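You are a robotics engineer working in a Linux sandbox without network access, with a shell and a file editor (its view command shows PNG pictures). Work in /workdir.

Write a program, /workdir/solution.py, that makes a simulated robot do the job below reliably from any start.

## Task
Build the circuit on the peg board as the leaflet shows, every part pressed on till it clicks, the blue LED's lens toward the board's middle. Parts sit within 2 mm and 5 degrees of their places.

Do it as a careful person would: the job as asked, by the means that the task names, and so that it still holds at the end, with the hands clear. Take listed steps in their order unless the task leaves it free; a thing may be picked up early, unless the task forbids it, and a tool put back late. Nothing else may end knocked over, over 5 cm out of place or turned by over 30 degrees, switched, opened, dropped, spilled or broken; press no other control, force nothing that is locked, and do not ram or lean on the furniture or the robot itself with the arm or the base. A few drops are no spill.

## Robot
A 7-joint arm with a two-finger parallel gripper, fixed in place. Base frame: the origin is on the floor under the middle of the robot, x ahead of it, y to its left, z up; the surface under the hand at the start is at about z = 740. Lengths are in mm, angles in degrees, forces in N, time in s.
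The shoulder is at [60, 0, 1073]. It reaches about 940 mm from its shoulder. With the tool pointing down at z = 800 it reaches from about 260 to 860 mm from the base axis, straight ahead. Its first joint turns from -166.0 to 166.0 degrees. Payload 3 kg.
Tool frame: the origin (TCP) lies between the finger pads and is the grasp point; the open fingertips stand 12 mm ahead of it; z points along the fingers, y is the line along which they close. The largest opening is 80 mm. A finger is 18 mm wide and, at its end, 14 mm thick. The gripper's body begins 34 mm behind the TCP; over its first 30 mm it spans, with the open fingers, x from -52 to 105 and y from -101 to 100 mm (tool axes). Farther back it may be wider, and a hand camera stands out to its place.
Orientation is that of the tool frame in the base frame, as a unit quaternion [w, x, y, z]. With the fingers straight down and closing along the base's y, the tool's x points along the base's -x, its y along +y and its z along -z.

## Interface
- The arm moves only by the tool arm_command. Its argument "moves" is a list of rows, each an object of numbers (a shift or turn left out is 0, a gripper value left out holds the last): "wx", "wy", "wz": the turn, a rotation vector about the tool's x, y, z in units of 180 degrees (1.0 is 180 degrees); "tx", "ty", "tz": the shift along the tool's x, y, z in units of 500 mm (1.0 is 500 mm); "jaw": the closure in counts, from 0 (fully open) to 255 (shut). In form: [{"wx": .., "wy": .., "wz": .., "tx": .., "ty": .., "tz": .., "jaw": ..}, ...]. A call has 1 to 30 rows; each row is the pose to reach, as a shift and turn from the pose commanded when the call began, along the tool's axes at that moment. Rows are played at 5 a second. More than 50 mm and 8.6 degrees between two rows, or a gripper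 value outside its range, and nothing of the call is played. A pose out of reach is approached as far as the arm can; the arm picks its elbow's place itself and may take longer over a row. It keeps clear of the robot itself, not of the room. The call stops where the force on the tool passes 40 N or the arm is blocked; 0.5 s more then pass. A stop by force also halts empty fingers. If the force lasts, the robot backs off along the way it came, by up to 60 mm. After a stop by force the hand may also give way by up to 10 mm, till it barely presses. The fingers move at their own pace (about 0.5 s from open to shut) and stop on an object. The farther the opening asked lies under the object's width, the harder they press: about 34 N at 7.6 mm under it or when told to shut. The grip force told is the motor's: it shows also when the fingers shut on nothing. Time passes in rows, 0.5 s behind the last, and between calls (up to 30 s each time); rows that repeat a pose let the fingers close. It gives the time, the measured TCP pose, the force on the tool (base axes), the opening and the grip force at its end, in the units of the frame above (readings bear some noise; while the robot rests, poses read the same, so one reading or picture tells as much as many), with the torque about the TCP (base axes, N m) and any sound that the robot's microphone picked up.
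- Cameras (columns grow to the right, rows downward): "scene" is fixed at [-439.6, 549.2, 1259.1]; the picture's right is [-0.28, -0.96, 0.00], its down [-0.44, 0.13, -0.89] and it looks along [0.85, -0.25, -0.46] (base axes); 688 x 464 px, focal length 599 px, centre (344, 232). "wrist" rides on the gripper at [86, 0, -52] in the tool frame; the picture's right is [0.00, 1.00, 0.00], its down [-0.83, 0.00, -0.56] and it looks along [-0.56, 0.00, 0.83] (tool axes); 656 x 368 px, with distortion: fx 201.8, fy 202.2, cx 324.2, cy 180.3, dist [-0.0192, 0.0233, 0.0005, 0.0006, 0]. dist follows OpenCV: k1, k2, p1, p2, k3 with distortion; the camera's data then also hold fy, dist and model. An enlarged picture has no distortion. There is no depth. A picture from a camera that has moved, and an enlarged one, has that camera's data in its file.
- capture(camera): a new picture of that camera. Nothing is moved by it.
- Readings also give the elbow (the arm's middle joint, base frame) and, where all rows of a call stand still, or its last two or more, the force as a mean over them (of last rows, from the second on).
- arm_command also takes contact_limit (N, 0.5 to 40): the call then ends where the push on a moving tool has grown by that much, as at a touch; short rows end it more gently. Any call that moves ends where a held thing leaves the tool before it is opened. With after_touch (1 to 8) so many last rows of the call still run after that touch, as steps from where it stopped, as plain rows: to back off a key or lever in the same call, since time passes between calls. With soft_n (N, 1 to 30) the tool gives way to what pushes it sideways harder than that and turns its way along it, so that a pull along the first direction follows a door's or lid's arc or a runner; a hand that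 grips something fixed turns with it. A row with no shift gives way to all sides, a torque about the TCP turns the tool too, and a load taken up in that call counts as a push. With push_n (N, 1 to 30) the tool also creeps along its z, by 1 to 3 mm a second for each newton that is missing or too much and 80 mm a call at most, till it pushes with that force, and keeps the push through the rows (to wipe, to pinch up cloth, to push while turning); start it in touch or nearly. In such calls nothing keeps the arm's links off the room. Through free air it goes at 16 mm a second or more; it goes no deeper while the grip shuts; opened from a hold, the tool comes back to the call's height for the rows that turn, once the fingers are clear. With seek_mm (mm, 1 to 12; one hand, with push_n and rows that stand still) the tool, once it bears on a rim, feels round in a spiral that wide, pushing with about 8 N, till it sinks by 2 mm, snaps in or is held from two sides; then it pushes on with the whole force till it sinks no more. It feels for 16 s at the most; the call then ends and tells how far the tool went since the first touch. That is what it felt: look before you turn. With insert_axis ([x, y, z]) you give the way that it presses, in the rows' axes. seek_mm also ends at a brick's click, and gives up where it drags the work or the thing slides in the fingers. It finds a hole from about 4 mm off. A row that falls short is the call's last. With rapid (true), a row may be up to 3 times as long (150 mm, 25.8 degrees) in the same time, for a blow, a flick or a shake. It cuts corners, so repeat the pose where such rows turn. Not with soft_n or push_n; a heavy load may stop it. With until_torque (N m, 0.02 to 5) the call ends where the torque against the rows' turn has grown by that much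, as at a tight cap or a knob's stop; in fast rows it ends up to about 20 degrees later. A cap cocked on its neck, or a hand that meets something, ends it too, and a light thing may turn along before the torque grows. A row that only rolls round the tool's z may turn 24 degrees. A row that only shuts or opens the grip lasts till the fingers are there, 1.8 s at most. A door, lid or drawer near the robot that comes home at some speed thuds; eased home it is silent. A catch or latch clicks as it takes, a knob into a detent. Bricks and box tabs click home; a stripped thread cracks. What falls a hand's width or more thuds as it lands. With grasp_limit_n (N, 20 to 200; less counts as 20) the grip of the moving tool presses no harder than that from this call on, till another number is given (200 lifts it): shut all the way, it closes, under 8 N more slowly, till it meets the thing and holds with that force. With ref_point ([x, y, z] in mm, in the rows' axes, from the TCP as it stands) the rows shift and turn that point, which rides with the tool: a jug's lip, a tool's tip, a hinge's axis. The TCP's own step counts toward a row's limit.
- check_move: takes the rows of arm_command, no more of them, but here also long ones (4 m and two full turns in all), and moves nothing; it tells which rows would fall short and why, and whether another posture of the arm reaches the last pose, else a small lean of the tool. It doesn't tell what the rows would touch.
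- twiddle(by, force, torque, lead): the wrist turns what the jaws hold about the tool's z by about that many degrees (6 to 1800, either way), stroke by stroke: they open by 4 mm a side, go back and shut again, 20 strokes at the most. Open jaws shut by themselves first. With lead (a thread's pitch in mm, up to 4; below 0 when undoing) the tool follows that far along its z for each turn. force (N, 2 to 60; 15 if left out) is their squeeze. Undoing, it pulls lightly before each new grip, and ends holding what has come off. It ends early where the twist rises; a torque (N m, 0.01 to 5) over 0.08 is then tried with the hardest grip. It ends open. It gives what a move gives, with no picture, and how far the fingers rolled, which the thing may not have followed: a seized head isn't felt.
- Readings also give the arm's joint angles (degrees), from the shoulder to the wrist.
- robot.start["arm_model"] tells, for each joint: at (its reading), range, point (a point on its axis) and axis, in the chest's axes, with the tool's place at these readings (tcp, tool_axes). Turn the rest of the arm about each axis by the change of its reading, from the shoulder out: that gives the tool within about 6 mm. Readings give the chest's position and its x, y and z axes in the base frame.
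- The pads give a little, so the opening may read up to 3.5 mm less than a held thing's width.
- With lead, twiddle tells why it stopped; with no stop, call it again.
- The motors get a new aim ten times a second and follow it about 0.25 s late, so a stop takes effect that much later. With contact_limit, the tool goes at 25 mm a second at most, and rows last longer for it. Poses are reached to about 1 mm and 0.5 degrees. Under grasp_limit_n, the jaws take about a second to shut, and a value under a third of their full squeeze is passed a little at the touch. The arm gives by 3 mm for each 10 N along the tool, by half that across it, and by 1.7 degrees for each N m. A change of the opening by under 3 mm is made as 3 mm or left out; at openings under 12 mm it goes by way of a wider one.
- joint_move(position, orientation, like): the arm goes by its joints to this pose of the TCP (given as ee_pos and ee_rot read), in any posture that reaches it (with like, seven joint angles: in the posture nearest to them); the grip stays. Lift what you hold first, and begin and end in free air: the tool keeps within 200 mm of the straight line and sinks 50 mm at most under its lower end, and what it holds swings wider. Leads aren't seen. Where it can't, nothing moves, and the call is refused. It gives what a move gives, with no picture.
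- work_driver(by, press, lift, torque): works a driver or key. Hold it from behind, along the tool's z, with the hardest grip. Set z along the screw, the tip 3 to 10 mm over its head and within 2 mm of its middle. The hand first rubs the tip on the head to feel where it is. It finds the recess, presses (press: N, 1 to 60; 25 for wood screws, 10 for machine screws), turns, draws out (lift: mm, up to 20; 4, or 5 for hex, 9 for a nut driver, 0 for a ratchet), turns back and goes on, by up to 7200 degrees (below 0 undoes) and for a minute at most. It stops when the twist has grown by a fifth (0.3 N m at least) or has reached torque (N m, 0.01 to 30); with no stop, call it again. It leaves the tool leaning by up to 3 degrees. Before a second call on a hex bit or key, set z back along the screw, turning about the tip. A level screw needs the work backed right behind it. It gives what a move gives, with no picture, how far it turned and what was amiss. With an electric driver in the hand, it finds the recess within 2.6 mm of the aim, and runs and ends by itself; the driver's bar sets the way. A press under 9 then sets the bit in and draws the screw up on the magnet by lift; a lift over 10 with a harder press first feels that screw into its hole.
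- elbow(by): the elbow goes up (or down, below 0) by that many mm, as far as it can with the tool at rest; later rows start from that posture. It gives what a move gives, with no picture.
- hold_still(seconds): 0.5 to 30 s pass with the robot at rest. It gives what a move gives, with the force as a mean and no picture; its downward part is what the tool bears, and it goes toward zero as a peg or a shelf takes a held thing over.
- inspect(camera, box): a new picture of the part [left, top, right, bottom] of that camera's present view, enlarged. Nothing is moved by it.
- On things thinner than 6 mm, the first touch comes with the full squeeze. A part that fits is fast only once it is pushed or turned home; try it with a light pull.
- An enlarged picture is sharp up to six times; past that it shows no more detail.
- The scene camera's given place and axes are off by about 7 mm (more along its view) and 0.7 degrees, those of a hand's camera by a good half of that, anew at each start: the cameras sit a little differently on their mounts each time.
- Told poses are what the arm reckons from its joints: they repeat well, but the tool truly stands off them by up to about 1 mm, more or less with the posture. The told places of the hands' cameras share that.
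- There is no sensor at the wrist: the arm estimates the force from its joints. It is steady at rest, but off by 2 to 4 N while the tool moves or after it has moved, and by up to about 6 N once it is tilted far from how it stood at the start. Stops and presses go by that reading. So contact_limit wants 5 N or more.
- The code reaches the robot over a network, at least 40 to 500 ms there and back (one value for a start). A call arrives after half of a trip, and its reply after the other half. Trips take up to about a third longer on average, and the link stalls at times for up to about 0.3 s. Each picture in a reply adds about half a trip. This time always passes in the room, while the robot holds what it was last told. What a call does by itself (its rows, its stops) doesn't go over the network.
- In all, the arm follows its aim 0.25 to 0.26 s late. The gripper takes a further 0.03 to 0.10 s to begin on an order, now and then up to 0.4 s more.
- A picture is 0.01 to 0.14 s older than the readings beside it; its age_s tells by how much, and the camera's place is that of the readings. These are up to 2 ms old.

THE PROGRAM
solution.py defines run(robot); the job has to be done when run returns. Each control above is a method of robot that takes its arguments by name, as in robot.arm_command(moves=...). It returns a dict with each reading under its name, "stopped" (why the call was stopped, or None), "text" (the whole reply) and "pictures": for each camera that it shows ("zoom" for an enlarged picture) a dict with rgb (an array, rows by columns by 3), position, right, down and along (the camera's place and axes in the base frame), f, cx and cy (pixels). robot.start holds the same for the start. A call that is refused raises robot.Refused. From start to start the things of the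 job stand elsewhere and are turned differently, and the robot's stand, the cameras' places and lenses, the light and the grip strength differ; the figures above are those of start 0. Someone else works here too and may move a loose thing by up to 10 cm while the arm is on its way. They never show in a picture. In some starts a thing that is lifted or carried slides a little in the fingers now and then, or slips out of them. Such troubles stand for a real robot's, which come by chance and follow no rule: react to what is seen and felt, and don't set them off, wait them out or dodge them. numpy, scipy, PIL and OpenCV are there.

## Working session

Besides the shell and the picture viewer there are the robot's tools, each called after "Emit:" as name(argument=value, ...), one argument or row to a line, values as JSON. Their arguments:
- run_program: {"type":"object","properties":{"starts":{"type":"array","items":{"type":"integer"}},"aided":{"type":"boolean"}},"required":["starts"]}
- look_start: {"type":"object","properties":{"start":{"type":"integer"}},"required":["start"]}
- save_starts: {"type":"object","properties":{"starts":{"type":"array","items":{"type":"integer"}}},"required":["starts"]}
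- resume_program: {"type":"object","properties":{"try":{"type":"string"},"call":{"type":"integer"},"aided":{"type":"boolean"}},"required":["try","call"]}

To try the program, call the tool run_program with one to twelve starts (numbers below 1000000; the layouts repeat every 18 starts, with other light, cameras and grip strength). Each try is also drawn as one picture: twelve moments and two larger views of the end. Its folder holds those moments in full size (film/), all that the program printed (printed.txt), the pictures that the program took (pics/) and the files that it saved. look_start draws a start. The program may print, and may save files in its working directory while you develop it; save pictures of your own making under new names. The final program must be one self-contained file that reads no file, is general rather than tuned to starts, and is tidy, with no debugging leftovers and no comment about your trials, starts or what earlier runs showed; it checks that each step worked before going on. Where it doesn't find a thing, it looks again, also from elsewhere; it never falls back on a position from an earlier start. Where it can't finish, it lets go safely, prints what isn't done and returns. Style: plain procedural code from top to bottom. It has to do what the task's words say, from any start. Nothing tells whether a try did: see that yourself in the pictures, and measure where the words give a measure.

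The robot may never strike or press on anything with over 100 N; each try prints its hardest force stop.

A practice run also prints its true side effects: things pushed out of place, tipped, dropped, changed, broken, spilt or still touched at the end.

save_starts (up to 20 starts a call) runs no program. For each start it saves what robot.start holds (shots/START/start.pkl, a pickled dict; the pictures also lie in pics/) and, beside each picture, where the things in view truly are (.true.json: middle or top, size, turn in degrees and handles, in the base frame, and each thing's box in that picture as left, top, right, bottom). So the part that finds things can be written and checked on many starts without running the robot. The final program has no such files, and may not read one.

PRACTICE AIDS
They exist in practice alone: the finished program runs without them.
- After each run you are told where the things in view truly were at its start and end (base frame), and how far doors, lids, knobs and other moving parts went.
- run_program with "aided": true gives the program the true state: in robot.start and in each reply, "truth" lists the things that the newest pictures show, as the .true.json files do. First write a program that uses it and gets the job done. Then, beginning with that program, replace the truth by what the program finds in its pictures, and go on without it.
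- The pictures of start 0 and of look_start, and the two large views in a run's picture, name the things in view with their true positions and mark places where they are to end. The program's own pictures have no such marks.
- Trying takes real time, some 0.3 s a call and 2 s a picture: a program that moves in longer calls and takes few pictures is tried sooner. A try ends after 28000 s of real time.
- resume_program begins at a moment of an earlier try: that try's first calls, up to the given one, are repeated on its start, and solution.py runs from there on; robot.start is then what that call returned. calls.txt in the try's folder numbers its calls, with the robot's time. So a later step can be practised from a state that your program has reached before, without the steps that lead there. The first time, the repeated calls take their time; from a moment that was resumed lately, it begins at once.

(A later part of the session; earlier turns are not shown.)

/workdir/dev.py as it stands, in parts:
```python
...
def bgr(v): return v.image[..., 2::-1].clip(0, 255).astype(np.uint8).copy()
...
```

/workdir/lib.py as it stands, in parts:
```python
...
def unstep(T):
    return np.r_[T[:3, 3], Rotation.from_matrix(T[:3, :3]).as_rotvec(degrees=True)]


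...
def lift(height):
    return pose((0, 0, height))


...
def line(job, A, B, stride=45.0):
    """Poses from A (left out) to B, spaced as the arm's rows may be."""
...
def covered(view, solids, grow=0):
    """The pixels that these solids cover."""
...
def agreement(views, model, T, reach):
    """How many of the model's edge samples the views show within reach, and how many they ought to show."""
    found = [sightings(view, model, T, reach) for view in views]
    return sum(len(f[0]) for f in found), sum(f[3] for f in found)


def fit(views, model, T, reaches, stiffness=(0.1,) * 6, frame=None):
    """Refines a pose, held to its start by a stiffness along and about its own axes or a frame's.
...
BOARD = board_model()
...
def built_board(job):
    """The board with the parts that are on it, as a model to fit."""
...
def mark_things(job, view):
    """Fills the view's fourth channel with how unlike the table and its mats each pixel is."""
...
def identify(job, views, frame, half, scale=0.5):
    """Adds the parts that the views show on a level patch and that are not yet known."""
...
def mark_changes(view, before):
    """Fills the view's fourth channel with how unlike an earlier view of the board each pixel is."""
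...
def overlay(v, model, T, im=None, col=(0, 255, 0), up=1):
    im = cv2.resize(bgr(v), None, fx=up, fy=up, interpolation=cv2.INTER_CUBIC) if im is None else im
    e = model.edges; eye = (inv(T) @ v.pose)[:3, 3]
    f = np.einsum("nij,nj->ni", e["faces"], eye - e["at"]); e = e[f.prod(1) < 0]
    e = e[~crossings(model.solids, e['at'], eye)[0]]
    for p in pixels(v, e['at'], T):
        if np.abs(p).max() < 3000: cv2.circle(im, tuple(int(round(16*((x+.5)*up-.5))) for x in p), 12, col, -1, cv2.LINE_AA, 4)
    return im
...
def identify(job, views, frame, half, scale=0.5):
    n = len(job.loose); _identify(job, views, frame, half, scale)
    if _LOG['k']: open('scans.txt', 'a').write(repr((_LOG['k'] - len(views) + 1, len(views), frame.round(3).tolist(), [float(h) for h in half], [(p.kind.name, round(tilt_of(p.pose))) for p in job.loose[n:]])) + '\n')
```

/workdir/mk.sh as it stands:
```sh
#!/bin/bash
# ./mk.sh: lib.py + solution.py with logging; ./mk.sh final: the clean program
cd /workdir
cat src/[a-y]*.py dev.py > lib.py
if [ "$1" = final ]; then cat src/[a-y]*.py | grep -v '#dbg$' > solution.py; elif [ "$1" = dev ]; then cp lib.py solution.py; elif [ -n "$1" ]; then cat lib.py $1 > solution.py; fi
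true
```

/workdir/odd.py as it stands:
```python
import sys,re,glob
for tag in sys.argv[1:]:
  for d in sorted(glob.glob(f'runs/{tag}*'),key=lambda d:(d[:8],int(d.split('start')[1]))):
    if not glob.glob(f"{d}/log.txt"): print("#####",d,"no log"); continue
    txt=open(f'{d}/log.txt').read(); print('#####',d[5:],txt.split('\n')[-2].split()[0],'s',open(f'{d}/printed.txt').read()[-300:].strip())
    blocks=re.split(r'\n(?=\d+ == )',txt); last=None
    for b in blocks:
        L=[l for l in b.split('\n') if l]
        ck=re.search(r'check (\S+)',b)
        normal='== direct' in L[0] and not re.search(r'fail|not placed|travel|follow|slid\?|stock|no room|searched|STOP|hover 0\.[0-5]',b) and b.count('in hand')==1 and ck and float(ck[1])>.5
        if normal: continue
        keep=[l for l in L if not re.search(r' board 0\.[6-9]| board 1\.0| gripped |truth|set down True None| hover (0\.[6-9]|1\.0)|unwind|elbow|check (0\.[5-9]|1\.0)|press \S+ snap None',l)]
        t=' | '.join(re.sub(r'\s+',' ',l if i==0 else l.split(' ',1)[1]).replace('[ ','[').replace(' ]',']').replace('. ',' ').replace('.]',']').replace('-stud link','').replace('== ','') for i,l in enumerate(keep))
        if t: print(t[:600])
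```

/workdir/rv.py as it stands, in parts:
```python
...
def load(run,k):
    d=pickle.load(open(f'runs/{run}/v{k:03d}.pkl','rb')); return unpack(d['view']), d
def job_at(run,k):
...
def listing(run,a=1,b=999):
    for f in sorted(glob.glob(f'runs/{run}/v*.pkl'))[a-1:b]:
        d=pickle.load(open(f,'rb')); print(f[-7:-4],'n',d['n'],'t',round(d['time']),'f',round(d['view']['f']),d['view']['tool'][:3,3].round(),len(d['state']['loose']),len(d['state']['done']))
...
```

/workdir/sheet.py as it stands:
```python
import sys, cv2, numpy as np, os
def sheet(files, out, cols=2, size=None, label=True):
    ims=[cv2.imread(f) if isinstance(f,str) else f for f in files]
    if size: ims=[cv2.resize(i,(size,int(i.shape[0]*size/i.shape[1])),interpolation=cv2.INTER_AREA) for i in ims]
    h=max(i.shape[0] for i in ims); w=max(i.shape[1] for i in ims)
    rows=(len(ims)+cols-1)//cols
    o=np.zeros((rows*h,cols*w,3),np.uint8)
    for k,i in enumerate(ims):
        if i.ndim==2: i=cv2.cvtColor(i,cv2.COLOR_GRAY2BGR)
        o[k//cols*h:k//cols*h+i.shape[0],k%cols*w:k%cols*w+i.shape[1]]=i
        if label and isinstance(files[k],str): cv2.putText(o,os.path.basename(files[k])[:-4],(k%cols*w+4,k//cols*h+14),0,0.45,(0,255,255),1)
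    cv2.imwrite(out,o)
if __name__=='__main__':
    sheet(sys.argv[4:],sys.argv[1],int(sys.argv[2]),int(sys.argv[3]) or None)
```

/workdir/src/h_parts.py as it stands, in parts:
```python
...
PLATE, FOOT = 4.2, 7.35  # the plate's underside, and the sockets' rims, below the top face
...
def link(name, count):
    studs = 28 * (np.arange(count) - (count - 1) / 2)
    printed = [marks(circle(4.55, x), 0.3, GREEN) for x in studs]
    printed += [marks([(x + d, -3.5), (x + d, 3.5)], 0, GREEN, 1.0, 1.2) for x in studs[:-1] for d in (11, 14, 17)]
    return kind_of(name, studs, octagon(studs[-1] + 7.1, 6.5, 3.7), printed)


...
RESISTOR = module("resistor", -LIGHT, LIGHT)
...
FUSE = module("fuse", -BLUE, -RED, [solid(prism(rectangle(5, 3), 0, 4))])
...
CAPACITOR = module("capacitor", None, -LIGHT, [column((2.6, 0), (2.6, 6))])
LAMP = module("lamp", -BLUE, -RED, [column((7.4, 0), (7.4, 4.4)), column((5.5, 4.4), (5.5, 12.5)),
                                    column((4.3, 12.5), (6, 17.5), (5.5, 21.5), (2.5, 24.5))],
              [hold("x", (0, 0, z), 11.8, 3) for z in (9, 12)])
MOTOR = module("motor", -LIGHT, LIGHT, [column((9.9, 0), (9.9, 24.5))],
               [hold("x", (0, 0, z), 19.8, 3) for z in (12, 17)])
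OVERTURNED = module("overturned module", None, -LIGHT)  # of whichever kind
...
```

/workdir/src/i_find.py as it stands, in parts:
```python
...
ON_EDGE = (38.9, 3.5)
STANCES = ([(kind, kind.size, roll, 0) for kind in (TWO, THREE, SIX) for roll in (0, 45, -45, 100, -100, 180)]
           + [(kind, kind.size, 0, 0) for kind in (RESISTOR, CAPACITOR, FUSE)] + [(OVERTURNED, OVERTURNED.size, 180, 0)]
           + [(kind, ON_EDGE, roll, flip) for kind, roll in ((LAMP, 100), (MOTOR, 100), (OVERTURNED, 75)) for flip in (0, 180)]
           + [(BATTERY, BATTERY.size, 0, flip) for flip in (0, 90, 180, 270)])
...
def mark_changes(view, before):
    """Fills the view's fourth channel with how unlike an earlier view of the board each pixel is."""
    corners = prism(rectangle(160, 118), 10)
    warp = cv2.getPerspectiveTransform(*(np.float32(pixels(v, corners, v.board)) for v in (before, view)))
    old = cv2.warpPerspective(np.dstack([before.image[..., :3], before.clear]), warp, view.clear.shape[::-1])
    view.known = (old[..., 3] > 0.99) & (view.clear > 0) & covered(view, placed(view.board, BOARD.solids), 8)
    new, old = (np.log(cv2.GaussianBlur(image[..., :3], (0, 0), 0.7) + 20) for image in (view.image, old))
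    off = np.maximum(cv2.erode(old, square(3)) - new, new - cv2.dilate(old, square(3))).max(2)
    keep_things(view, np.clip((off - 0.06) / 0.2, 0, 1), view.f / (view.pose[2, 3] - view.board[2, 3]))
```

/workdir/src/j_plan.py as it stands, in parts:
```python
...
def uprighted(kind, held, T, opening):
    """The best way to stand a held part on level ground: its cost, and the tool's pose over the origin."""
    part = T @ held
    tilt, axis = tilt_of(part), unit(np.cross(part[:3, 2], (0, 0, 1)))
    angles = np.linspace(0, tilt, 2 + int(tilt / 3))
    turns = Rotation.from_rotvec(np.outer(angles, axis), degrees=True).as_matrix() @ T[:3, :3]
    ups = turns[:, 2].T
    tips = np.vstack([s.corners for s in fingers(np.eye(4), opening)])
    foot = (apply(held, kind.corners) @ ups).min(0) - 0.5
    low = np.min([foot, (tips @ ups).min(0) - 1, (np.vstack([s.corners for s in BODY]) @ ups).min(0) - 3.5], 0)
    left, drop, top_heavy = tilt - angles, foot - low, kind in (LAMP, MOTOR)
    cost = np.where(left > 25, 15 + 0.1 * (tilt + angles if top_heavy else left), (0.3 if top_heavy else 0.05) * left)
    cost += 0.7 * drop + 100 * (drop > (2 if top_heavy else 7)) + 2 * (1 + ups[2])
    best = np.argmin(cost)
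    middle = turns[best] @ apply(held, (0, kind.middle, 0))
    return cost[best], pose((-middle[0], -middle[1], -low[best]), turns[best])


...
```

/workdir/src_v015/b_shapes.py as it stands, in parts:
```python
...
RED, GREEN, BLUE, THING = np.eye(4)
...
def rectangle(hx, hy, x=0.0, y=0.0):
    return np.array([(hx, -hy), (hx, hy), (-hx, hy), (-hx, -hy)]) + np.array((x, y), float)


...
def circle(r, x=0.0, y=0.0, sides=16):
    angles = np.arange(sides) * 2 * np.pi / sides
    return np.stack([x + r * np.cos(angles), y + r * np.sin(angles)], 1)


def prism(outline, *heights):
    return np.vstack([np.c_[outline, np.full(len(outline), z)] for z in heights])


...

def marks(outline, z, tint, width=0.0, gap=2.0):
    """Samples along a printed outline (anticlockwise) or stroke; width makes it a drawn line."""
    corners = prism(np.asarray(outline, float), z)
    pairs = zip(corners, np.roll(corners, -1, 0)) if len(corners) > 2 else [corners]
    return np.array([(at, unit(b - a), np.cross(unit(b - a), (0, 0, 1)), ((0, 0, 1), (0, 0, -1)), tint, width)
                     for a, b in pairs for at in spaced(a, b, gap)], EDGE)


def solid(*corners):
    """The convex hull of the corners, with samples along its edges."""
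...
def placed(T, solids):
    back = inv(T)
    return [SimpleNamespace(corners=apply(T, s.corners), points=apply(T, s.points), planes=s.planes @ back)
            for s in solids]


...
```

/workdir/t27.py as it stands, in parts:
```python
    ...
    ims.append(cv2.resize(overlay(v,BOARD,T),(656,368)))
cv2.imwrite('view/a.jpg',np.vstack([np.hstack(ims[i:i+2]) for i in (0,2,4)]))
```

Emit:
run_program(
  starts=[30,31,32,34],
)

```text
start 30: the program ran to its end; ended at 1262 s after 767 calls; force stops 0; side effects: none; picture: runs/023_start30/film.png
truly, at the start (base frame, mm): peg board middle [355.0, 455.0, 750.0], turned -133.0 degrees; battery block middle [207.0, 764.0, 757.0], turned -147.0 degrees; six-stud link middle [164.0, 705.0, 751.0], turned -41.0 degrees; six-stud link middle [268.0, 648.0, 749.0], turned 40.0 degrees; three-stud link middle [67.0, 679.0, 751.0], turned -45.0 degrees; three-stud link middle [149.0, 528.0, 750.0], turned -161.0 degrees; three-stud link middle [37.0, 647.0, 751.0], turned -45.0 degrees; two-stud link middle [70.0, 719.0, 751.0], turned 129.0 degrees; two-stud link middle [-9.0, 636.0, 751.0], turned -177.0 degrees; two-stud link middle [81.0, 546.0, 751.0], turned -47.0 degrees; two-stud link middle [125.0, 622.0, 751.0], turned 36.0 degrees; slide switch module middle [580.0, 204.0, 751.0], turned 108.0 degrees; fuse module middle [572.0, 95.0, 751.0], turned 30.0 degrees; resistor module middle [455.0, 194.0, 751.0], turned -37.0 degrees; resistor module middle [399.0, 262.0, 745.0], turned -126.0 degrees; resistor module middle [549.0, 322.0, 751.0], turned -33.0 degrees
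truly, at the end (base frame, mm): peg board middle [354.0, 455.0, 750.0], turned -132.0 degrees; battery block middle [416.0, 521.0, 768.0], turned -43.0 degrees; six-stud link middle [379.0, 357.0, 762.0], turned 47.0 degrees; six-stud link middle [255.0, 470.0, 762.0], turned 48.0 degrees; three-stud link middle [307.0, 403.0, 762.0], turned -42.0 degrees; three-stud link middle [269.0, 362.0, 762.0], turned 137.0 degrees; three-stud link middle [345.0, 444.0, 762.0], turned -43.0 degrees; two-stud link middle [433.0, 478.0, 770.0], turned 138.0 degrees; two-stud link middle [350.0, 553.0, 762.0], turned 137.0 degrees; two-stud link middle [453.0, 459.0, 762.0], turned -42.0 degrees; two-stud link middle [371.0, 535.0, 770.0], turned -43.0 degrees; slide switch module middle [445.0, 429.0, 770.0], turned 48.0 degrees; fuse module middle [321.0, 542.0, 770.0], turned 48.0 degrees; resistor module middle [386.0, 406.0, 770.0], turned -42.0 degrees; resistor module middle [228.0, 399.0, 770.0], turned -42.0 degrees; resistor module middle [348.0, 365.0, 770.0], turned -42.0 degrees
The circuit is built.

start 31: the program crashed; ended at 460 s after 349 calls; force stops 0; side effects: none; picture: runs/023_start31/film.png
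truly, at the start (base frame, mm): peg board middle [470.0, 364.0, 750.0], turned -45.0 degrees; battery block middle [293.0, 725.0, 757.0], turned -112.0 degrees; six-stud link middle [279.0, 598.0, 751.0], turned -44.0 degrees; six-stud link middle [248.0, 568.0, 751.0], turned -46.0 degrees; three-stud link middle [220.0, 406.0, 751.0], turned 57.0 degrees; three-stud link middle [353.0, 485.0, 745.0], turned 50.0 degrees; three-stud link middle [137.0, 563.0, 751.0], turned 144.0 degrees; two-stud link middle [377.0, 551.0, 751.0], turned -20.0 degrees; two-stud link middle [217.0, 479.0, 751.0], turned 35.0 degrees; two-stud link middle [175.0, 491.0, 751.0], turned 29.0 degrees; two-stud link middle [329.0, 615.0, 751.0], turned -4.0 degrees; slide switch module middle [710.0, 103.0, 751.0], turned -44.0 degrees; fuse module middle [602.0, 31.0, 749.0], turned -170.0 degrees; resistor module middle [479.0, 143.0, 748.0], turned 131.0 degrees; resistor module middle [672.0, 66.0, 751.0], turned -41.0 degrees; resistor module middle [799.0, 219.0, 748.0], turned -42.0 degrees
truly, at the end (base frame, mm): peg board middle [470.0, 364.0, 750.0], turned -45.0 degrees; battery block middle [406.0, 428.0, 768.0], turned 45.0 degrees; six-stud link middle [450.0, 265.0, 762.0], turned -45.0 degrees; six-stud link middle [569.0, 384.0, 762.0], turned -45.0 degrees; three-stud link middle [480.0, 354.0, 762.0], turned 45.0 degrees; three-stud link middle [262.0, 552.0, 751.0], turned 48.0 degrees; three-stud link middle [520.0, 315.0, 762.0], turned -135.0 degrees; two-stud link middle [378.0, 550.0, 749.0], turned -22.0 degrees; two-stud link middle [471.0, 463.0, 762.0], turned 45.0 degrees; two-stud link middle [371.0, 365.0, 762.0], turned 45.0 degrees; two-stud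 link middle [329.0, 615.0, 751.0], turned -4.0 degrees; slide switch module middle [710.0, 103.0, 751.0], turned -44.0 degrees; fuse module middle [602.0, 31.0, 749.0], turned -170.0 degrees; resistor module middle [479.0, 143.0, 748.0], turned 131.0 degrees; resistor module middle [672.0, 66.0, 751.0], turned -41.0 degrees; resistor module middle [799.0, 219.0, 748.0], turned -42.0 degrees
Traceback (most recent call last):
  File "solution.py", line 1614, in run
    build(job)
    ~~~~~^^^^^
  File "solution.py", line 1605, in build
    search_board(job)
    ~~~~~~~~~~~~^^^^^
  File "solution.py", line 1527, in search_board
    note("searched board", [(p.kind.name, p.pose[:3, 3].round().tolist(), round(tilt_of(p.pose))) for p in job.loose if on_board(job, p)])  #dbg
    ~~~~^^^^^^^^^^^^^^^^^^^^^^^^^^^^^^^^^^^^^^^^^^^^^^^^^^^^^^^^^^^^^^^^^^^^^^^^^^^^^^^^^^^^^^^^^^^^^^^^^^^^^^^^^^^^^^^^^^^^^^^^^^^^^^^^^^
  File "solution.py", line 1644, in note
    txt = ' '.join(str(np.round(x, 2)) if isinstance(x, (np.ndarray, list)) and np.asarray(x).dtype.kind == 'f' else str(x) for x in a)
  File "solution.py", line 1644, in <genexpr>
    txt = ' '.join(str(np.round(x, 2)) if isinstance(x, (np.ndarray, list)) and np.asarray(x).dtype.kind == 'f' else str(x) for x in a)
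                                                                                ~~~~~~~~~~^^^
ValueError: setting an array element with a sequence. The requested array has an inhomogeneous shape after 2 dimensions. The detected shape was (1, 3) + inhomogeneous part.

start 32: the program ran to its end; ended at 1112 s after 829 calls; force stops 0; side effects: none; picture: runs/023_start32/film.png
truly, at the start (base frame, mm): peg board middle [400.0, 435.0, 750.0], turned -45.0 degrees; battery block middle [223.0, 782.0, 757.0], turned -87.0 degrees; six-stud link middle [172.0, 695.0, 751.0], turned -52.0 degrees; six-stud link middle [173.0, 633.0, 751.0], turned -45.0 degrees; three-stud link middle [172.0, 450.0, 748.0], turned 153.0 degrees; three-stud link middle [219.0, 519.0, 749.0], turned -116.0 degrees; three-stud link middle [76.0, 609.0, 751.0], turned -46.0 degrees; two-stud link middle [148.0, 537.0, 751.0], turned -46.0 degrees; two-stud link middle [47.0, 586.0, 751.0], turned 112.0 degrees; two-stud link middle [274.0, 670.0, 751.0], turned -178.0 degrees; two-stud link middle [321.0, 621.0, 749.0], turned 177.0 degrees; slide switch module middle [639.0, 174.0, 751.0], turned -44.0 degrees; fuse module middle [569.0, 61.0, 751.0], turned 160.0 degrees; resistor module middle [493.0, 132.0, 749.0], turned 70.0 degrees; resistor module middle [602.0, 136.0, 751.0], turned -41.0 degrees; resistor module middle [627.0, 358.0, 751.0], turned 153.0 degrees
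truly, at the end (base frame, mm): peg board middle [400.0, 435.0, 750.0], turned -45.0 degrees; battery block middle [336.0, 500.0, 768.0], turned 44.0 degrees; six-stud link middle [380.0, 336.0, 762.0], turned -45.0 degrees; six-stud link middle [499.0, 455.0, 762.0], turned -45.0 degrees; three-stud link middle [410.0, 425.0, 762.0], turned -135.0 degrees; three-stud link middle [489.0, 346.0, 762.0], turned -135.0 degrees; three-stud link middle [449.0, 386.0, 762.0], turned -135.0 degrees; two-stud link middle [380.0, 514.0, 770.0], turned -135.0 degrees; two-stud link middle [301.0, 435.0, 762.0], turned 45.0 degrees; two-stud link middle [400.0, 534.0, 762.0], turned -135.0 degrees; two-stud link middle [321.0, 455.0, 770.0], turned -135.0 degrees; slide switch module middle [430.0, 524.0, 770.0], turned -45.0 degrees; fuse module middle [311.0, 406.0, 770.0], turned 135.0 degrees; resistor module middle [449.0, 306.0, 770.0], turned 45.0 degrees; resistor module middle [450.0, 465.0, 770.0], turned 44.0 degrees; resistor module middle [489.0, 425.0, 770.0], turned -135.0 degrees
The circuit is built.

start 34: the program ran to its end; ended at 1092 s after 726 calls; force stops 1, the hardest at 40 N; side effects: none; picture: runs/023_start34/film.png
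truly, at the start (base frame, mm): peg board middle [440.0, 489.0, 750.0], turned -46.0 degrees; battery block middle [244.0, 801.0, 757.0], turned -41.0 degrees; six-stud link middle [228.0, 724.0, 751.0], turned -50.0 degrees; six-stud link middle [205.0, 686.0, 751.0], turned -43.0 degrees; three-stud link middle [138.0, 691.0, 751.0], turned -45.0 degrees; three-stud link middle [286.0, 616.0, 751.0], turned -139.0 degrees; three-stud link middle [86.0, 628.0, 751.0], turned 109.0 degrees; two-stud link middle [194.0, 635.0, 751.0], turned 36.0 degrees; two-stud link middle [300.0, 712.0, 751.0], turned 127.0 degrees; two-stud link middle [153.0, 558.0, 751.0], turned -47.0 degrees; two-stud link middle [195.0, 524.0, 751.0], turned -151.0 degrees; slide switch module middle [680.0, 221.0, 751.0], turned -39.0 degrees; fuse module middle [577.0, 125.0, 749.0], turned 123.0 degrees; resistor module middle [494.0, 224.0, 749.0], turned -66.0 degrees; resistor module middle [646.0, 181.0, 751.0], turned -37.0 degrees; resistor module middle [633.0, 331.0, 751.0], turned -38.0 degrees
truly, at the end (base frame, mm): peg board middle [440.0, 489.0, 750.0], turned -46.0 degrees; battery block middle [377.0, 554.0, 768.0], turned 44.0 degrees; six-stud link middle [419.0, 390.0, 762.0], turned -46.0 degrees; six-stud link middle [539.0, 508.0, 762.0], turned -45.0 degrees; three-stud link middle [528.0, 399.0, 762.0], turned 44.0 degrees; three-stud link middle [450.0, 479.0, 762.0], turned -136.0 degrees; three-stud link middle [489.0, 439.0, 762.0], turned 45.0 degrees; two-stud link middle [441.0, 588.0, 762.0], turned 44.0 degrees; two-stud link middle [421.0, 568.0, 770.0], turned 45.0 degrees; two-stud link middle [361.0, 509.0, 770.0], turned -136.0 degrees; two-stud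 link middle [341.0, 490.0, 762.0], turned -135.0 degrees; slide switch module middle [470.0, 578.0, 770.0], turned -46.0 degrees; fuse module middle [350.0, 460.0, 770.0], turned 135.0 degrees; resistor module middle [488.0, 360.0, 770.0], turned -135.0 degrees; resistor module middle [490.0, 518.0, 770.0], turned 45.0 degrees; resistor module middle [529.0, 478.0, 770.0], turned 44.0 degrees
The circuit is built.
```

```bash
cd /workdir; python odd.py 023 | cut -c1-520
```

```text
##### 023_start30 1319 s The circuit is built.
18 calibrate 0.98 [-1.86 -3 -0.77 0.03 0.53 0.11] [0 0 0 0 0 0] | calibrate 0.97 [1.96 0.33 -0.05 0.3 0.04 -0.04] [1.1 4.04 0.47 0.02 -0.1 -0.66] | calibrate 0.97 [-0.04 -0.57 -0.04 0.13 0.12 0] [1.07 0.65 4.65 -0.09 -0.34 -0.27] | calibrate 0.99 [-0.26 0.32 0.1 0.02 -0.04 -0] [1.05 -0.43 5.05 -0.21 -0.3 -0.28] | calibrate 0.99 [0.24 -0.16 -0.17 0.09 -0.05 -0] [1.01 -0.27 5.04 -0.2 -0.35 -0.18] | stock 20 of 20 clutter 0 grounds 3 lacking {}
528 transfer three [149 529 753] tilt 31 [0 1 0] [0 0 -2.1] 17.5 cost 5.6 lean 15 | landing [173.69 706.48 755.21] tilt 3 lean 8
591 transfer six [269 648 752] tilt 18 [0 1 0] [0 0 -2.1] 22.0 cost 2.5 lean 9 | landing [173.69 706.48 754.23] tilt 0 lean 3
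846 direct resistor P7-R7 [550 323 754] 0.0 31.2 | hover 0.0 [0 -0 -0] [1] | hover 0.0 [0 -0 -0] [2] | not placed None None [549 323 789] | searched board [] | stock 7 of 7 clutter 0 grounds 3 lacking {}
962 transfer lamp [577 392 759] tilt 102 [1 0 0] [0 0 12] 20.8 cost 11.7 lean 27 | landing [565.04 339.27 756.16] tilt 15 lean 61
1040 transfer motor [746 281 756] tilt 102 [1 0 0] [0 0 17] 28.8 cost 28.7 lean 6 | landing [744.49 204.25 755.62] tilt 102 lean 6
1075 transfer resistor [400 263 748] tilt 0 [1 0 0] [0 0 -2.1] 80 cost 12.6 lean 0 | landing [538.99 298.96 754.23] tilt 0 lean 0
1153 transfer motor [745 204 753] tilt 91 [1 0 0] [0 0 17] 28.8 cost 8.6 lean 20 | landing [538.99 298.96 755.05] tilt 6 lean 65
##### 023_start31 617 s d == 'f' else str(x) for x in a)
                                                                                ~~~~~~~~~~^^^
ValueError: setting an array element with a sequence. The requested array has an inhomogeneous shape after 2 dimensions. The detected shape was (1, 3) + inhomogeneous part.
19 calibrate 0.98 [7.49 1.17 0.49 -0.05 -0.28 0.01] [0 0 0 0 0 0] | calibrate 0.97 [0.48 -0.15 -0.13 -0.02 -0.13 -0.01] [-5.04 -3.86 -0.42 0.25 -0.09 0.01] | calibrate 1.0 [-0.35 -0.16 0.06 0.08 -0.09 0.02] [-3.62 -3.96 0.14 0.21 -0.53 0.43] | calibrate 0.98 [-0.01 -0.12 -0.21 0.04 0.11 0] [-3.88 -4.43 0.29 0.17 -0.45 0.33] | calibrate 0.98 [-0.11 -0.06 -0.11 -0.08 -0.06 0.04] [-3.98 -4.45 0.21 0.17 -0.43 0.36] | stock 19 of 20 clutter 1 grounds 3 lacking {'lamp': 1}
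549 transfer three [353 486 744] tilt 160 [1 0 0] [0 0 -2.1] 79.2 cost 31.1 lean 0 | landing [266.63 546.86 753.42] tilt 113 lean 48 | searched board [] | stock 13 of 13 clutter 0 grounds 3 lacking {}
606 transfer three [263 552 748] tilt 175 [1 0 0] [0 0 -2.1] 79.2 cost 34.1 lean 0 | hover 0.5 [-0.11 0.11 0.03] [1] | hover 0.0 [0 0 -0] [2]
##### 023_start32 1278 s The circuit is built.
19 calibrate 0.98 [-8.6 1.45 -1.36 0.08 0.38 -0.02] [0 0 0 0 0 0] | calibrate 0.98 [0.29 -1.22 -0.26 -0.09 -0.05 0.05] [2.25 7.49 0.3 -0.18 0.23 0.02] | calibrate 0.99 [-0.62 0.32 0.08 -0.03 -0.16 0] [2.26 5.29 3.1 -0.24 0.14 0.03] | calibrate 0.97 [0.14 0.29 0.14 -0.14 -0.04 -0.03] [2.46 4.15 3.57 -0.37 0.17 -0.07] | calibrate 0.98 [0.09 0.16 -0.12 -0.02 0.07 0.01] [2.51 4.36 3.58 -0.35 0.15 -0.07] | stock 20 of 20 clutter 1 grounds 3 lacking {'motor': 1}
522 transfer three [219 518 752] tilt 24 [0 1 0] [0 0 -2.1] 17.5 cost 3.4 lean 12 | landing [194.1 614.59 754.22] tilt 0 lean 7 | searched board [] | stock 14 of 14 clutter 0 grounds 3 lacking {}
604 transfer battery [202 781 753] tilt 1 [1 0 0] [0 29 5] 67.8 cost 1.4 lean 10 | landing [-32.74 713.27 747.98] tilt 0 lean 11
895 transfer lamp [714 322 755] tilt 111 [1 0 0] [0 0 9] 20.8 cost 30.9 lean 7 | landing [610.54 290 760.95] tilt 111 lean 7
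921 transfer resistor [492 132 752] tilt 6 [0 1 0] [13 0 -2.1] 31.2 cost 3.1 lean 0 | landing [585.11 127.24 753.98] tilt 0 lean 5
982 transfer two [321 620 752] tilt 29 [0 1 0] [13 0 -2.1] 22.0 cost 6.1 lean 0 | landing [213.77 639.83 755.64] tilt 5 lean 11
1042 transfer motor [773 222 758] tilt 93 [1 0 0] [0 0 17] 28.8 cost 9.1 lean 29 | landing [585.11 127.24 754.92] tilt 6 lean 60
1112 transfer lamp [611 289 758] tilt 102 [1 0 0] [0 0 12] 20.8 cost 12.9 lean 44 | landing [610.54 290 755.01] tilt 21 lean 37
##### 023_start34 1240 s The circuit is built.
20 calibrate 0.97 [-0.82 -2.91 0.22 -0.47 -0.09 -0.04] [0 0 0 0 0 0] | calibrate 0.92 [-0.2 -0.07 -0.16 0.06 -0.04 0] [1 -0.14 0 0.22 0.28 0.07] | calibrate 1.0 [-0.15 0.62 -0.1 -0.12 0.06 -0] [0.64 -0.34 0.08 0.22 0.36 0.04] | calibrate 0.98 [0.11 0.24 -0.06 -0.22 0.03 -0.02] [1.13 -0.8 0.4 0.15 0.25 0.18] | calibrate 0.98 [0.13 0.32 -0.15 -0.06 0.14 -0.02] [1.16 -0.58 0.36 0.18 0.23 0.2] | stock 20 of 20 clutter 0 grounds 3 lacking {}
566 transfer battery [229 786 753] tilt 1 [1 0 0] [0 29 5] 67.8 cost 3.2 lean 20 | STOP stopped in row 3: the force on the tool passed its limit at 40 N (the [248.93 807.8 767.94] [-0.82 0.51 -0.88] [2.5 -1.3 1.5] 3 snap | landing [-35.64 688.26 747.47] tilt 0 lean 21
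980 transfer lamp [684 389 756] tilt 111 [1 0 0] [0 0 12] 20.8 cost 30.3 lean 0 | landing [650.7 344.73 758.83] tilt 111 lean 0
1008 transfer fuse [576 125 751] tilt 18 [0 1 0] [6 0 -2.1] 31.2 cost 3.8 lean 8 | landing [625.78 181.9 755.51] tilt 5 lean 5
1080 transfer lamp [650 341 757] tilt 102 [1 0 0] [0 0 12] 20.8 cost 18.9 lean 38 | landing [650.7 344.73 756.51] tilt 24 lean 40 | set down True stopped in row 6: the force on the tool changed by 10.9 [-1.3 0.76 -2.4] [10 47 20 103 62 22 -116]
```

```bash
cd /workdir && sed -i "s/if isinstance(x, (np.ndarray, list)) and np.asarray(x).dtype.kind == 'f'/if isinstance(x, np.ndarray) and x.dtype.kind == 'f' or isinstance(x, list) and x and all(isinstance(y, float) for y in x)/" dev.py && tail -22 runs/023_start31/log.txt | cut -c1-200; tail -5 runs/023_start31/scans.txt | sed 's/\[\[.*\]\]//'; ls runs/023_start31/v*.pkl | tail -1; python - <<'E'
from rv import *
run='023_start31'
n=len(glob.glob(f'runs/{run}/v*.pkl'))
ims=[cv2.resize(bgr(load(run,k)[0]),(440,247)) for k in range(n-17,n+1)]
for i,im in enumerate(ims): cv2.putText(im,str(n-17+i),(3,14),0,.5,(0,255,255))
cv2.imwrite('view/a.jpg',np.vstack([np.hstack(ims[i:i+3]) for i in range(0,18,3)]))
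E
```

```text
534 board 0.91 [ 0.14 -0.07 -0.31 -0.02 -0.02  0.02]
535   in hand 0.96 [-0.98 -0.01 -0.21] [-0.53  0.03  0.12]
542 press 10.3 snap None [-0.3 -2.8 18.7] -0.8
543   truth [ 0.38  0.12 -0.71]
547 board 0.91 [-0.35 -0.38 -0.12 -0.04 -0.02 -0.03]
548 board 0.95 [ 0.27  0.1  -0.12 -0.03  0.   -0.02]
548   check 1.0 [-0.09 -0.09 -0.68  0.07] three-stud link R7-T7
549 == transfer three-stud link [353. 486. 744.] tilt 160 [1. 0. 0.] [ 0.   0.  -2.1] 79.2 cost 31.1 lean 0
553 hover 1.0 [-0.08  0.13 -0.16]
559 gripped 69.4 42.7 [-2.29 -0.   10.65]
561 landing [266.63 546.86 753.42] tilt 113 lean 48
565 set down True None 69.4 [-0.35  1.2  -0.35] [ 43.  41.  17. 115.  67.  40.  37.]
575 board 0.93 [-0.19 -0.22 -0.11 -0.03 -0.02 -0.01]
577 board 0.96 [ 0.23  0.17 -0.16 -0.06  0.02 -0.  ]
579 searched board []
586 board 0.77 [-0.2  -0.38  0.15  0.02 -0.01 -0.03]
603 stock 13 of 13 clutter 0 grounds 3 lacking {}
606 == transfer three-stud link [263. 552. 748.] tilt 175 [1. 0. 0.] [ 0.   0.  -2.1] 79.2 cost 34.1 lean 0
611 hover 0.5 [-0.11  0.11  0.03] [1]
611 hover 0.0 [ 0.  0. -0.] [2]
615 board 0.94 [-0.09  0.22 -0.27 -0.05 -0.02  0.04]
617 board 0.96 [ 0.22  0.19 -0.16 -0.04 -0.01 -0.01]
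(87, 2, , [77.78174593052023, 77.78174593052023], [('lamp', 100)])
(89, 2, , [86.816033556438, 86.816033556438], [('two-stud link', 1), ('two-stud link', 10)])
(91, 2, , [77.78174593052023, 77.78174593052023], [('three-stud link', 175)])
(94, 2, , [180.0, 140.0], [('overturned module', 76)])
(94, 2, , [180.0, 140.0], [])
runs/023_start31/v095.pkl
```

View /workdir/view/a.jpg

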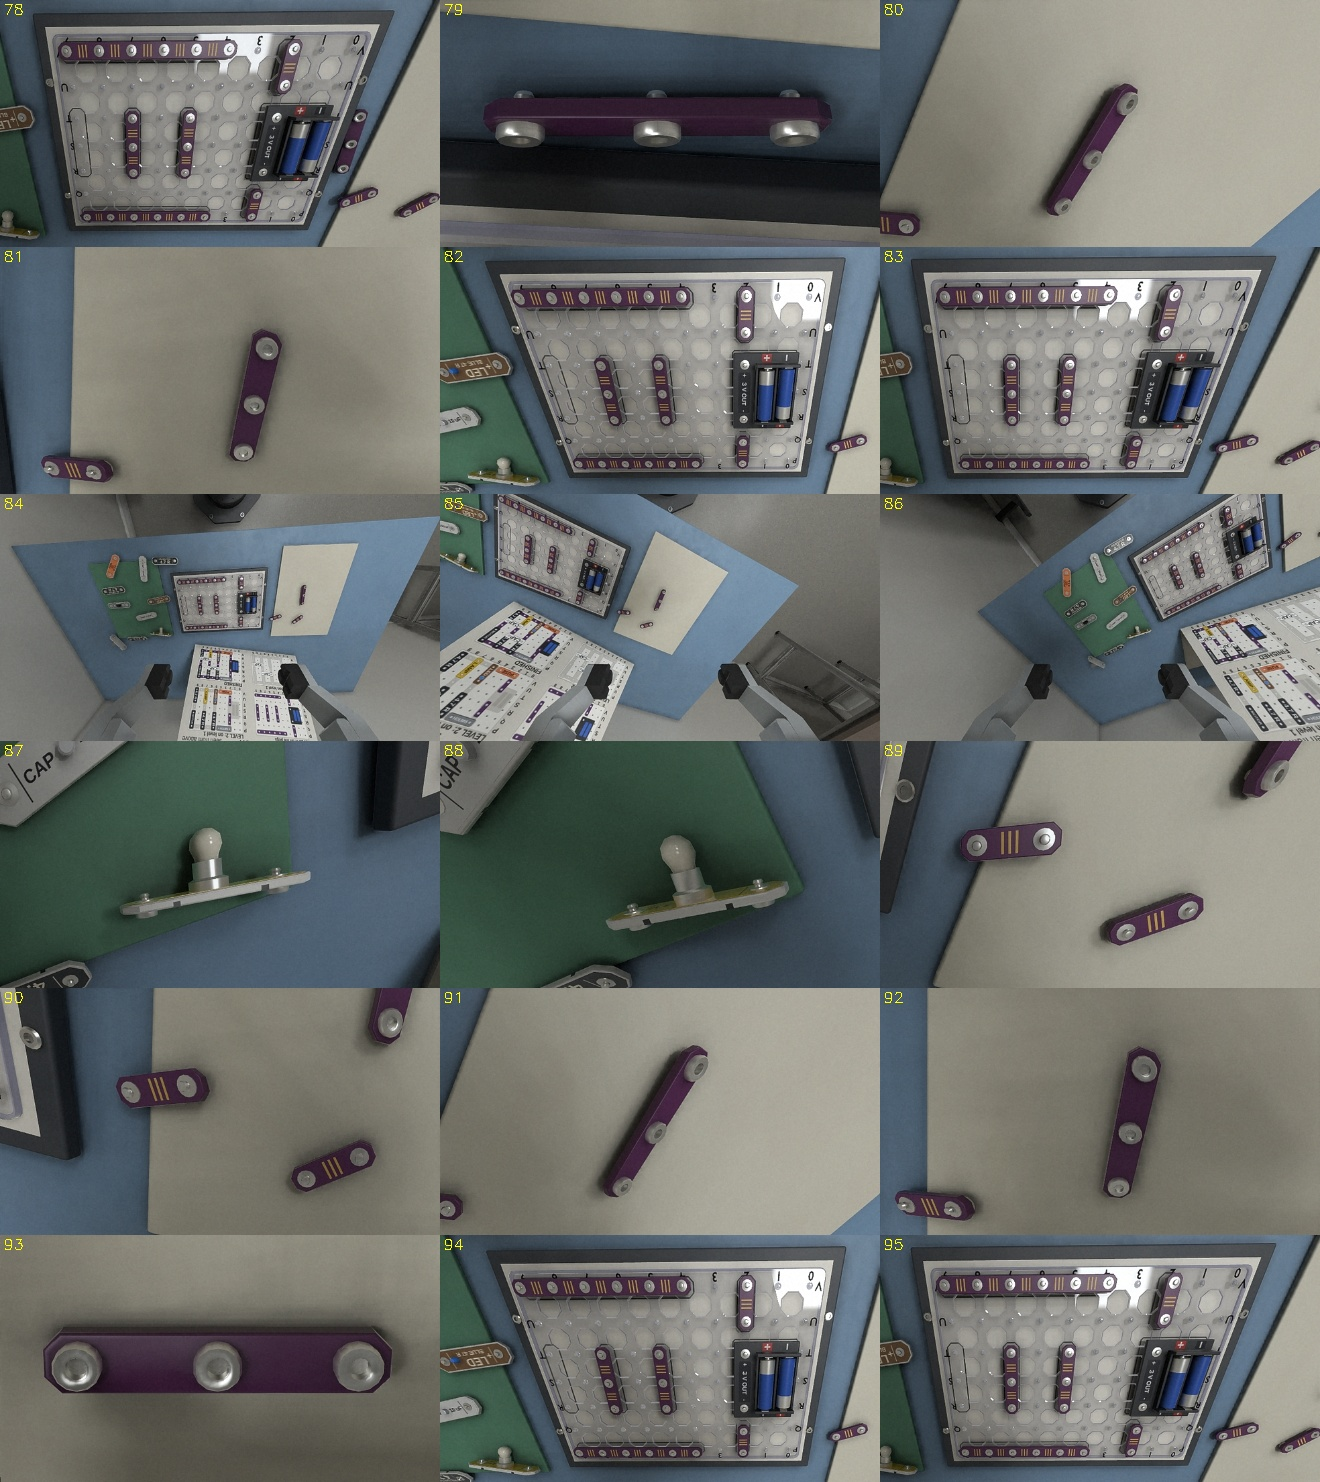

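```bash
cd /workdir && cat rs.py; ./mk.sh; cat > t29.py <<'E'
from rv import *
run='023_start31'
job,v=job_at(run,94)
views=[load(run,k)[0] for k in (94,95)]; ref=[load(run,k)[0] for k in (77,78)]
for v in views+ref: v.board=fit([v],built_board(job),job.board,(4,2,1,.6),(.1,.1,3,10,10,.1))[0]
for v,b in zip(views,ref): mark_changes(v,b); print(unstep(inv(inv(b.board)@b.pose)@inv(v.board)@v.pose))
job.loose=[]
identify(job,views,job.board@lift(4),(180,140))
ims=[]
for v,b in zip(views,ref):
    im=bgr(v)
    for p in job.loose: overlay(v,p.kind,p.pose,im); print(p.kind.name,(inv(job.board)@p.pose)[:3,3],agreement(views,p.kind,p.pose,.6))
    ims.append(np.hstack([im,cv2.cvtColor(v.image[...,3].astype(np.uint8),cv2.COLOR_GRAY2BGR)]))
job,v=job_at(run,93); mark_things(job,v)
ims.append(np.hstack([cv2.imread(f'runs/{run}/o001.jpg'),cv2.cvtColor(v.image[...,3].astype(np.uint8),cv2.COLOR_GRAY2BGR)]))
cv2.imwrite('view/b.jpg',np.vstack(ims))
E
python t29.py; python rs.py 023_start31:80
```

```text
"""replay of scans: python rs.py RUN k1 k2 ... (first view of each pair)"""
from rv import *
import lib
from sheet import sheet
def centre(v,z):
    h,w=v.clear.shape; d=v.pose[:3,:3]@np.r_[(np.array([w,h])/2-v.centre)/v.f,1]; return v.pose[:3,3]+d*(z-v.pose[2,3])/d[2]
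def pair(run,k):
    job,a=job_at(run,k); b,_=load(run,k+1); V=[a,b]
    for v in V: mark_things(job,v)
    return job,V,(centre(a,job.table+10)+centre(b,job.table+10))/2
def replay(run,k,half=(75,100)):
    job,V,t=pair(run,k); n=len(job.loose)
    lib.look_from_two_sides=lambda *a: V
    lib.scan(job,t,np.array(half,float))
    return job,V,job.loose[n:]
def show(V,parts):
    ims=[]
    for v in V:
        im=bgr(v)
        for p in parts:
            overlay(v,p.kind,p.pose,im); cv2.putText(im,p.kind.name[:6],tuple(int(x) for x in pixels(v,p.pose[:3,3])),0,.5,(0,255,255),1)
        ims.append(im)
    return ims
if __name__=='__main__':
    ims=[]
    for a in sys.argv[1:]:
        run,k=a.split(':'); job,V,new=replay(run,int(k)); print(a,[(p.kind.name,p.pose[:3,3].round().tolist(),round(tilt_of(p.pose))) for p in new]); ims+=show(V,new)
    sheet(ims,'view/a.jpg',2,656)
[ 0.06 -0.75 -0.21 -0.09 -0.2  -0.  ]
[ 0.1   0.51  0.36 -0.08 -0.2  -0.02]
overturned module [-155.7     0.27    9.34] (97, 148)
overturned module [-155.7     0.27    9.34] (97, 148)
023_start31:80 [('three-stud link', [263.0, 553.0, 747.0], 173)]
```

View /workdir/view/b.jpg

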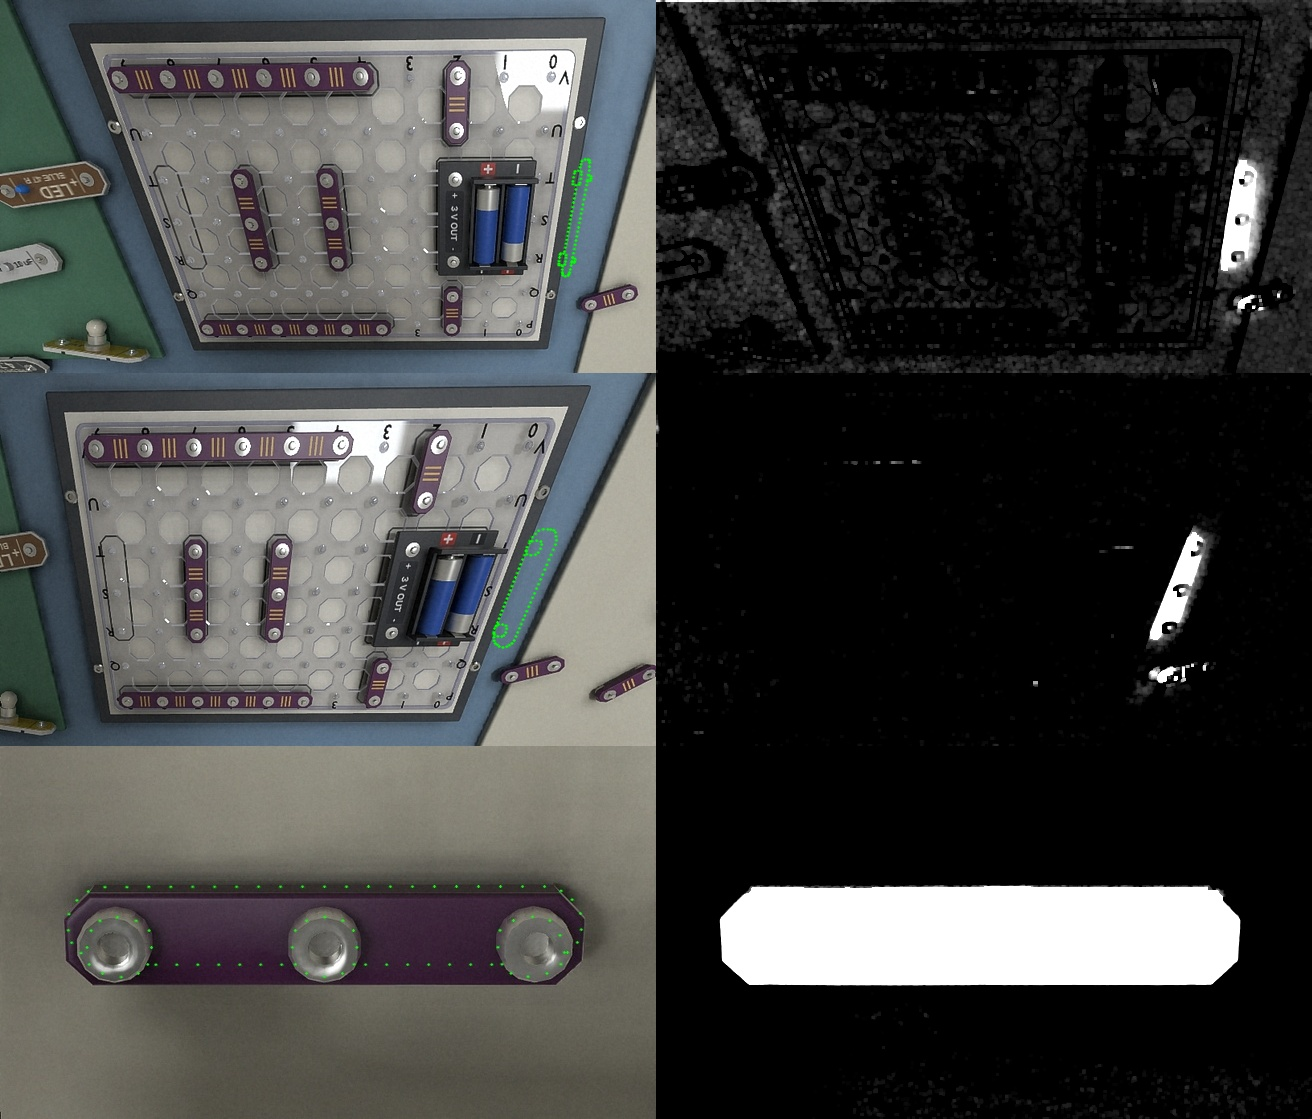

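View /workdir/view/a.jpg

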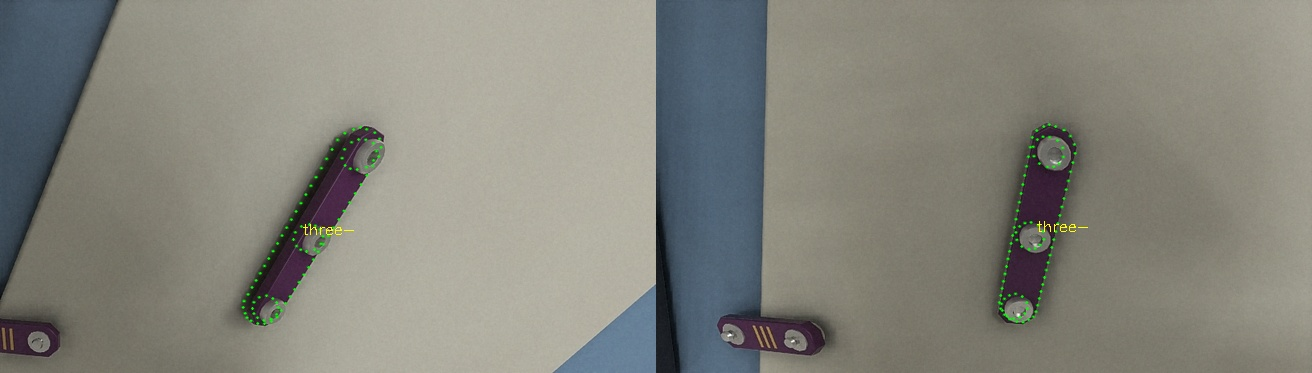

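```bash
cd /workdir && python - <<'E'
p='src/b_shapes.py'; s=open(p).read()
s=s.replace('''def marks(outline, z, tint, width=0.0, gap=2.0):
    """Samples along a printed outline (anticlockwise) or stroke; width makes it a drawn line."""''','''def marks(outline, z, tint, width=0.0, gap=2.0, up=1):
    """Samples along a printed outline (anticlockwise) or stroke that faces up or down; width makes it a drawn line."""''')
s=s.replace("((0, 0, 1), (0, 0, -1)), tint, width)","((0, 0, up), (0, 0, -up)), tint, width)")
open(p,'w').write(s)
p='src/h_parts.py'; s=open(p).read()
s=s.replace('''    printed += [marks([(x + d, -3.5)''','''    printed += [marks(circle(4.6, x), z, GREEN, up=-1) for x in studs for z in (-PLATE, 0.7 - FOOT)]
    printed += [marks([(x + d, -3.5)''')
open(p,'w').write(s)
p='src/i_find.py'; s=open(p).read()
s=s.replace('''for roll in (0, 45, -45, 100, -100, 180)]
           + [(kind, kind.size, 0, 0) for kind in (RESISTOR, CAPACITOR, FUSE)] + [(OVERTURNED, OVERTURNED.size, 180, 0)]
           + [(kind, ON_EDGE, roll, flip) for kind, roll in ((LAMP, 100), (MOTOR, 100), (OVERTURNED, 75)) for flip in (0, 180)]''','''for roll in (0, 50, -50, 90, -90, 158, -158)]
           + [(kind, kind.size, 0, 0) for kind in (RESISTOR, CAPACITOR, FUSE)]
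           + [(OVERTURNED, OVERTURNED.size, 165, flip) for flip in (0, 180)]
           + [(kind, ON_EDGE, roll, flip) for kind, roll in ((LAMP, 100), (MOTOR, 100), (OVERTURNED, 90)) for flip in (0, 180)]''')
s=s.replace('''    corners = prism(rectangle(160, 118), 10)
    warp''','''    corners = prism(rectangle(155, 113), 4)
    warp''').replace('''covered(view, placed(view.board, BOARD.solids), 8)''','''covered(view, placed(view.board, [solid(corners, corners + (0, 0, 10))]))''')
open(p,'w').write(s)
p='src/j_plan.py'; s=open(p).read()
s=s.replace('''    cost += 0.7 * drop + 100 * (drop > (2 if top_heavy else 7)) + 2 * (1 + ups[2])
''','''    cost += 0.7 * drop + 100 * (drop > (2 if top_heavy else 7)) + 2 * (1 + ups[2])
    cost += 0 if top_heavy else 4 * np.clip(left - 97, 0, 5)  # it would fall on its back
''')
open(p,'w').write(s)
E
./mk.sh; python t29.py; python rs.py 023_start31:80 023_start31:91; grep -n "three" runs/023_start31/scans.txt | sed 's/\[\[.*\]\]//' | head -4
```

```text
[ 0.06 -0.75 -0.21 -0.09 -0.2  -0.  ]
[ 0.1   0.51  0.36 -0.08 -0.2  -0.02]
overturned module [-155.52    0.15    9.56] (97, 149)
overturned module [-155.52    0.15    9.56] (97, 149)
023_start31:80 []
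023_start31:91 []
7:(23, 2, , [93.21639522490943, 93.21639522490943], [('three-stud link', 160), ('two-stud link', 1)])
10:(29, 2, , [105.87637848223395, 105.87637848223395], [('three-stud link', 1), ('two-stud link', 2), ('two-stud link', 2)])
11:(31, 2, , [77.78174593052023, 77.78174593052023], [('three-stud link', 1)])
13:(80, 2, , [84.99423509862301, 84.99423509862301], [('three-stud link', 173)])
```

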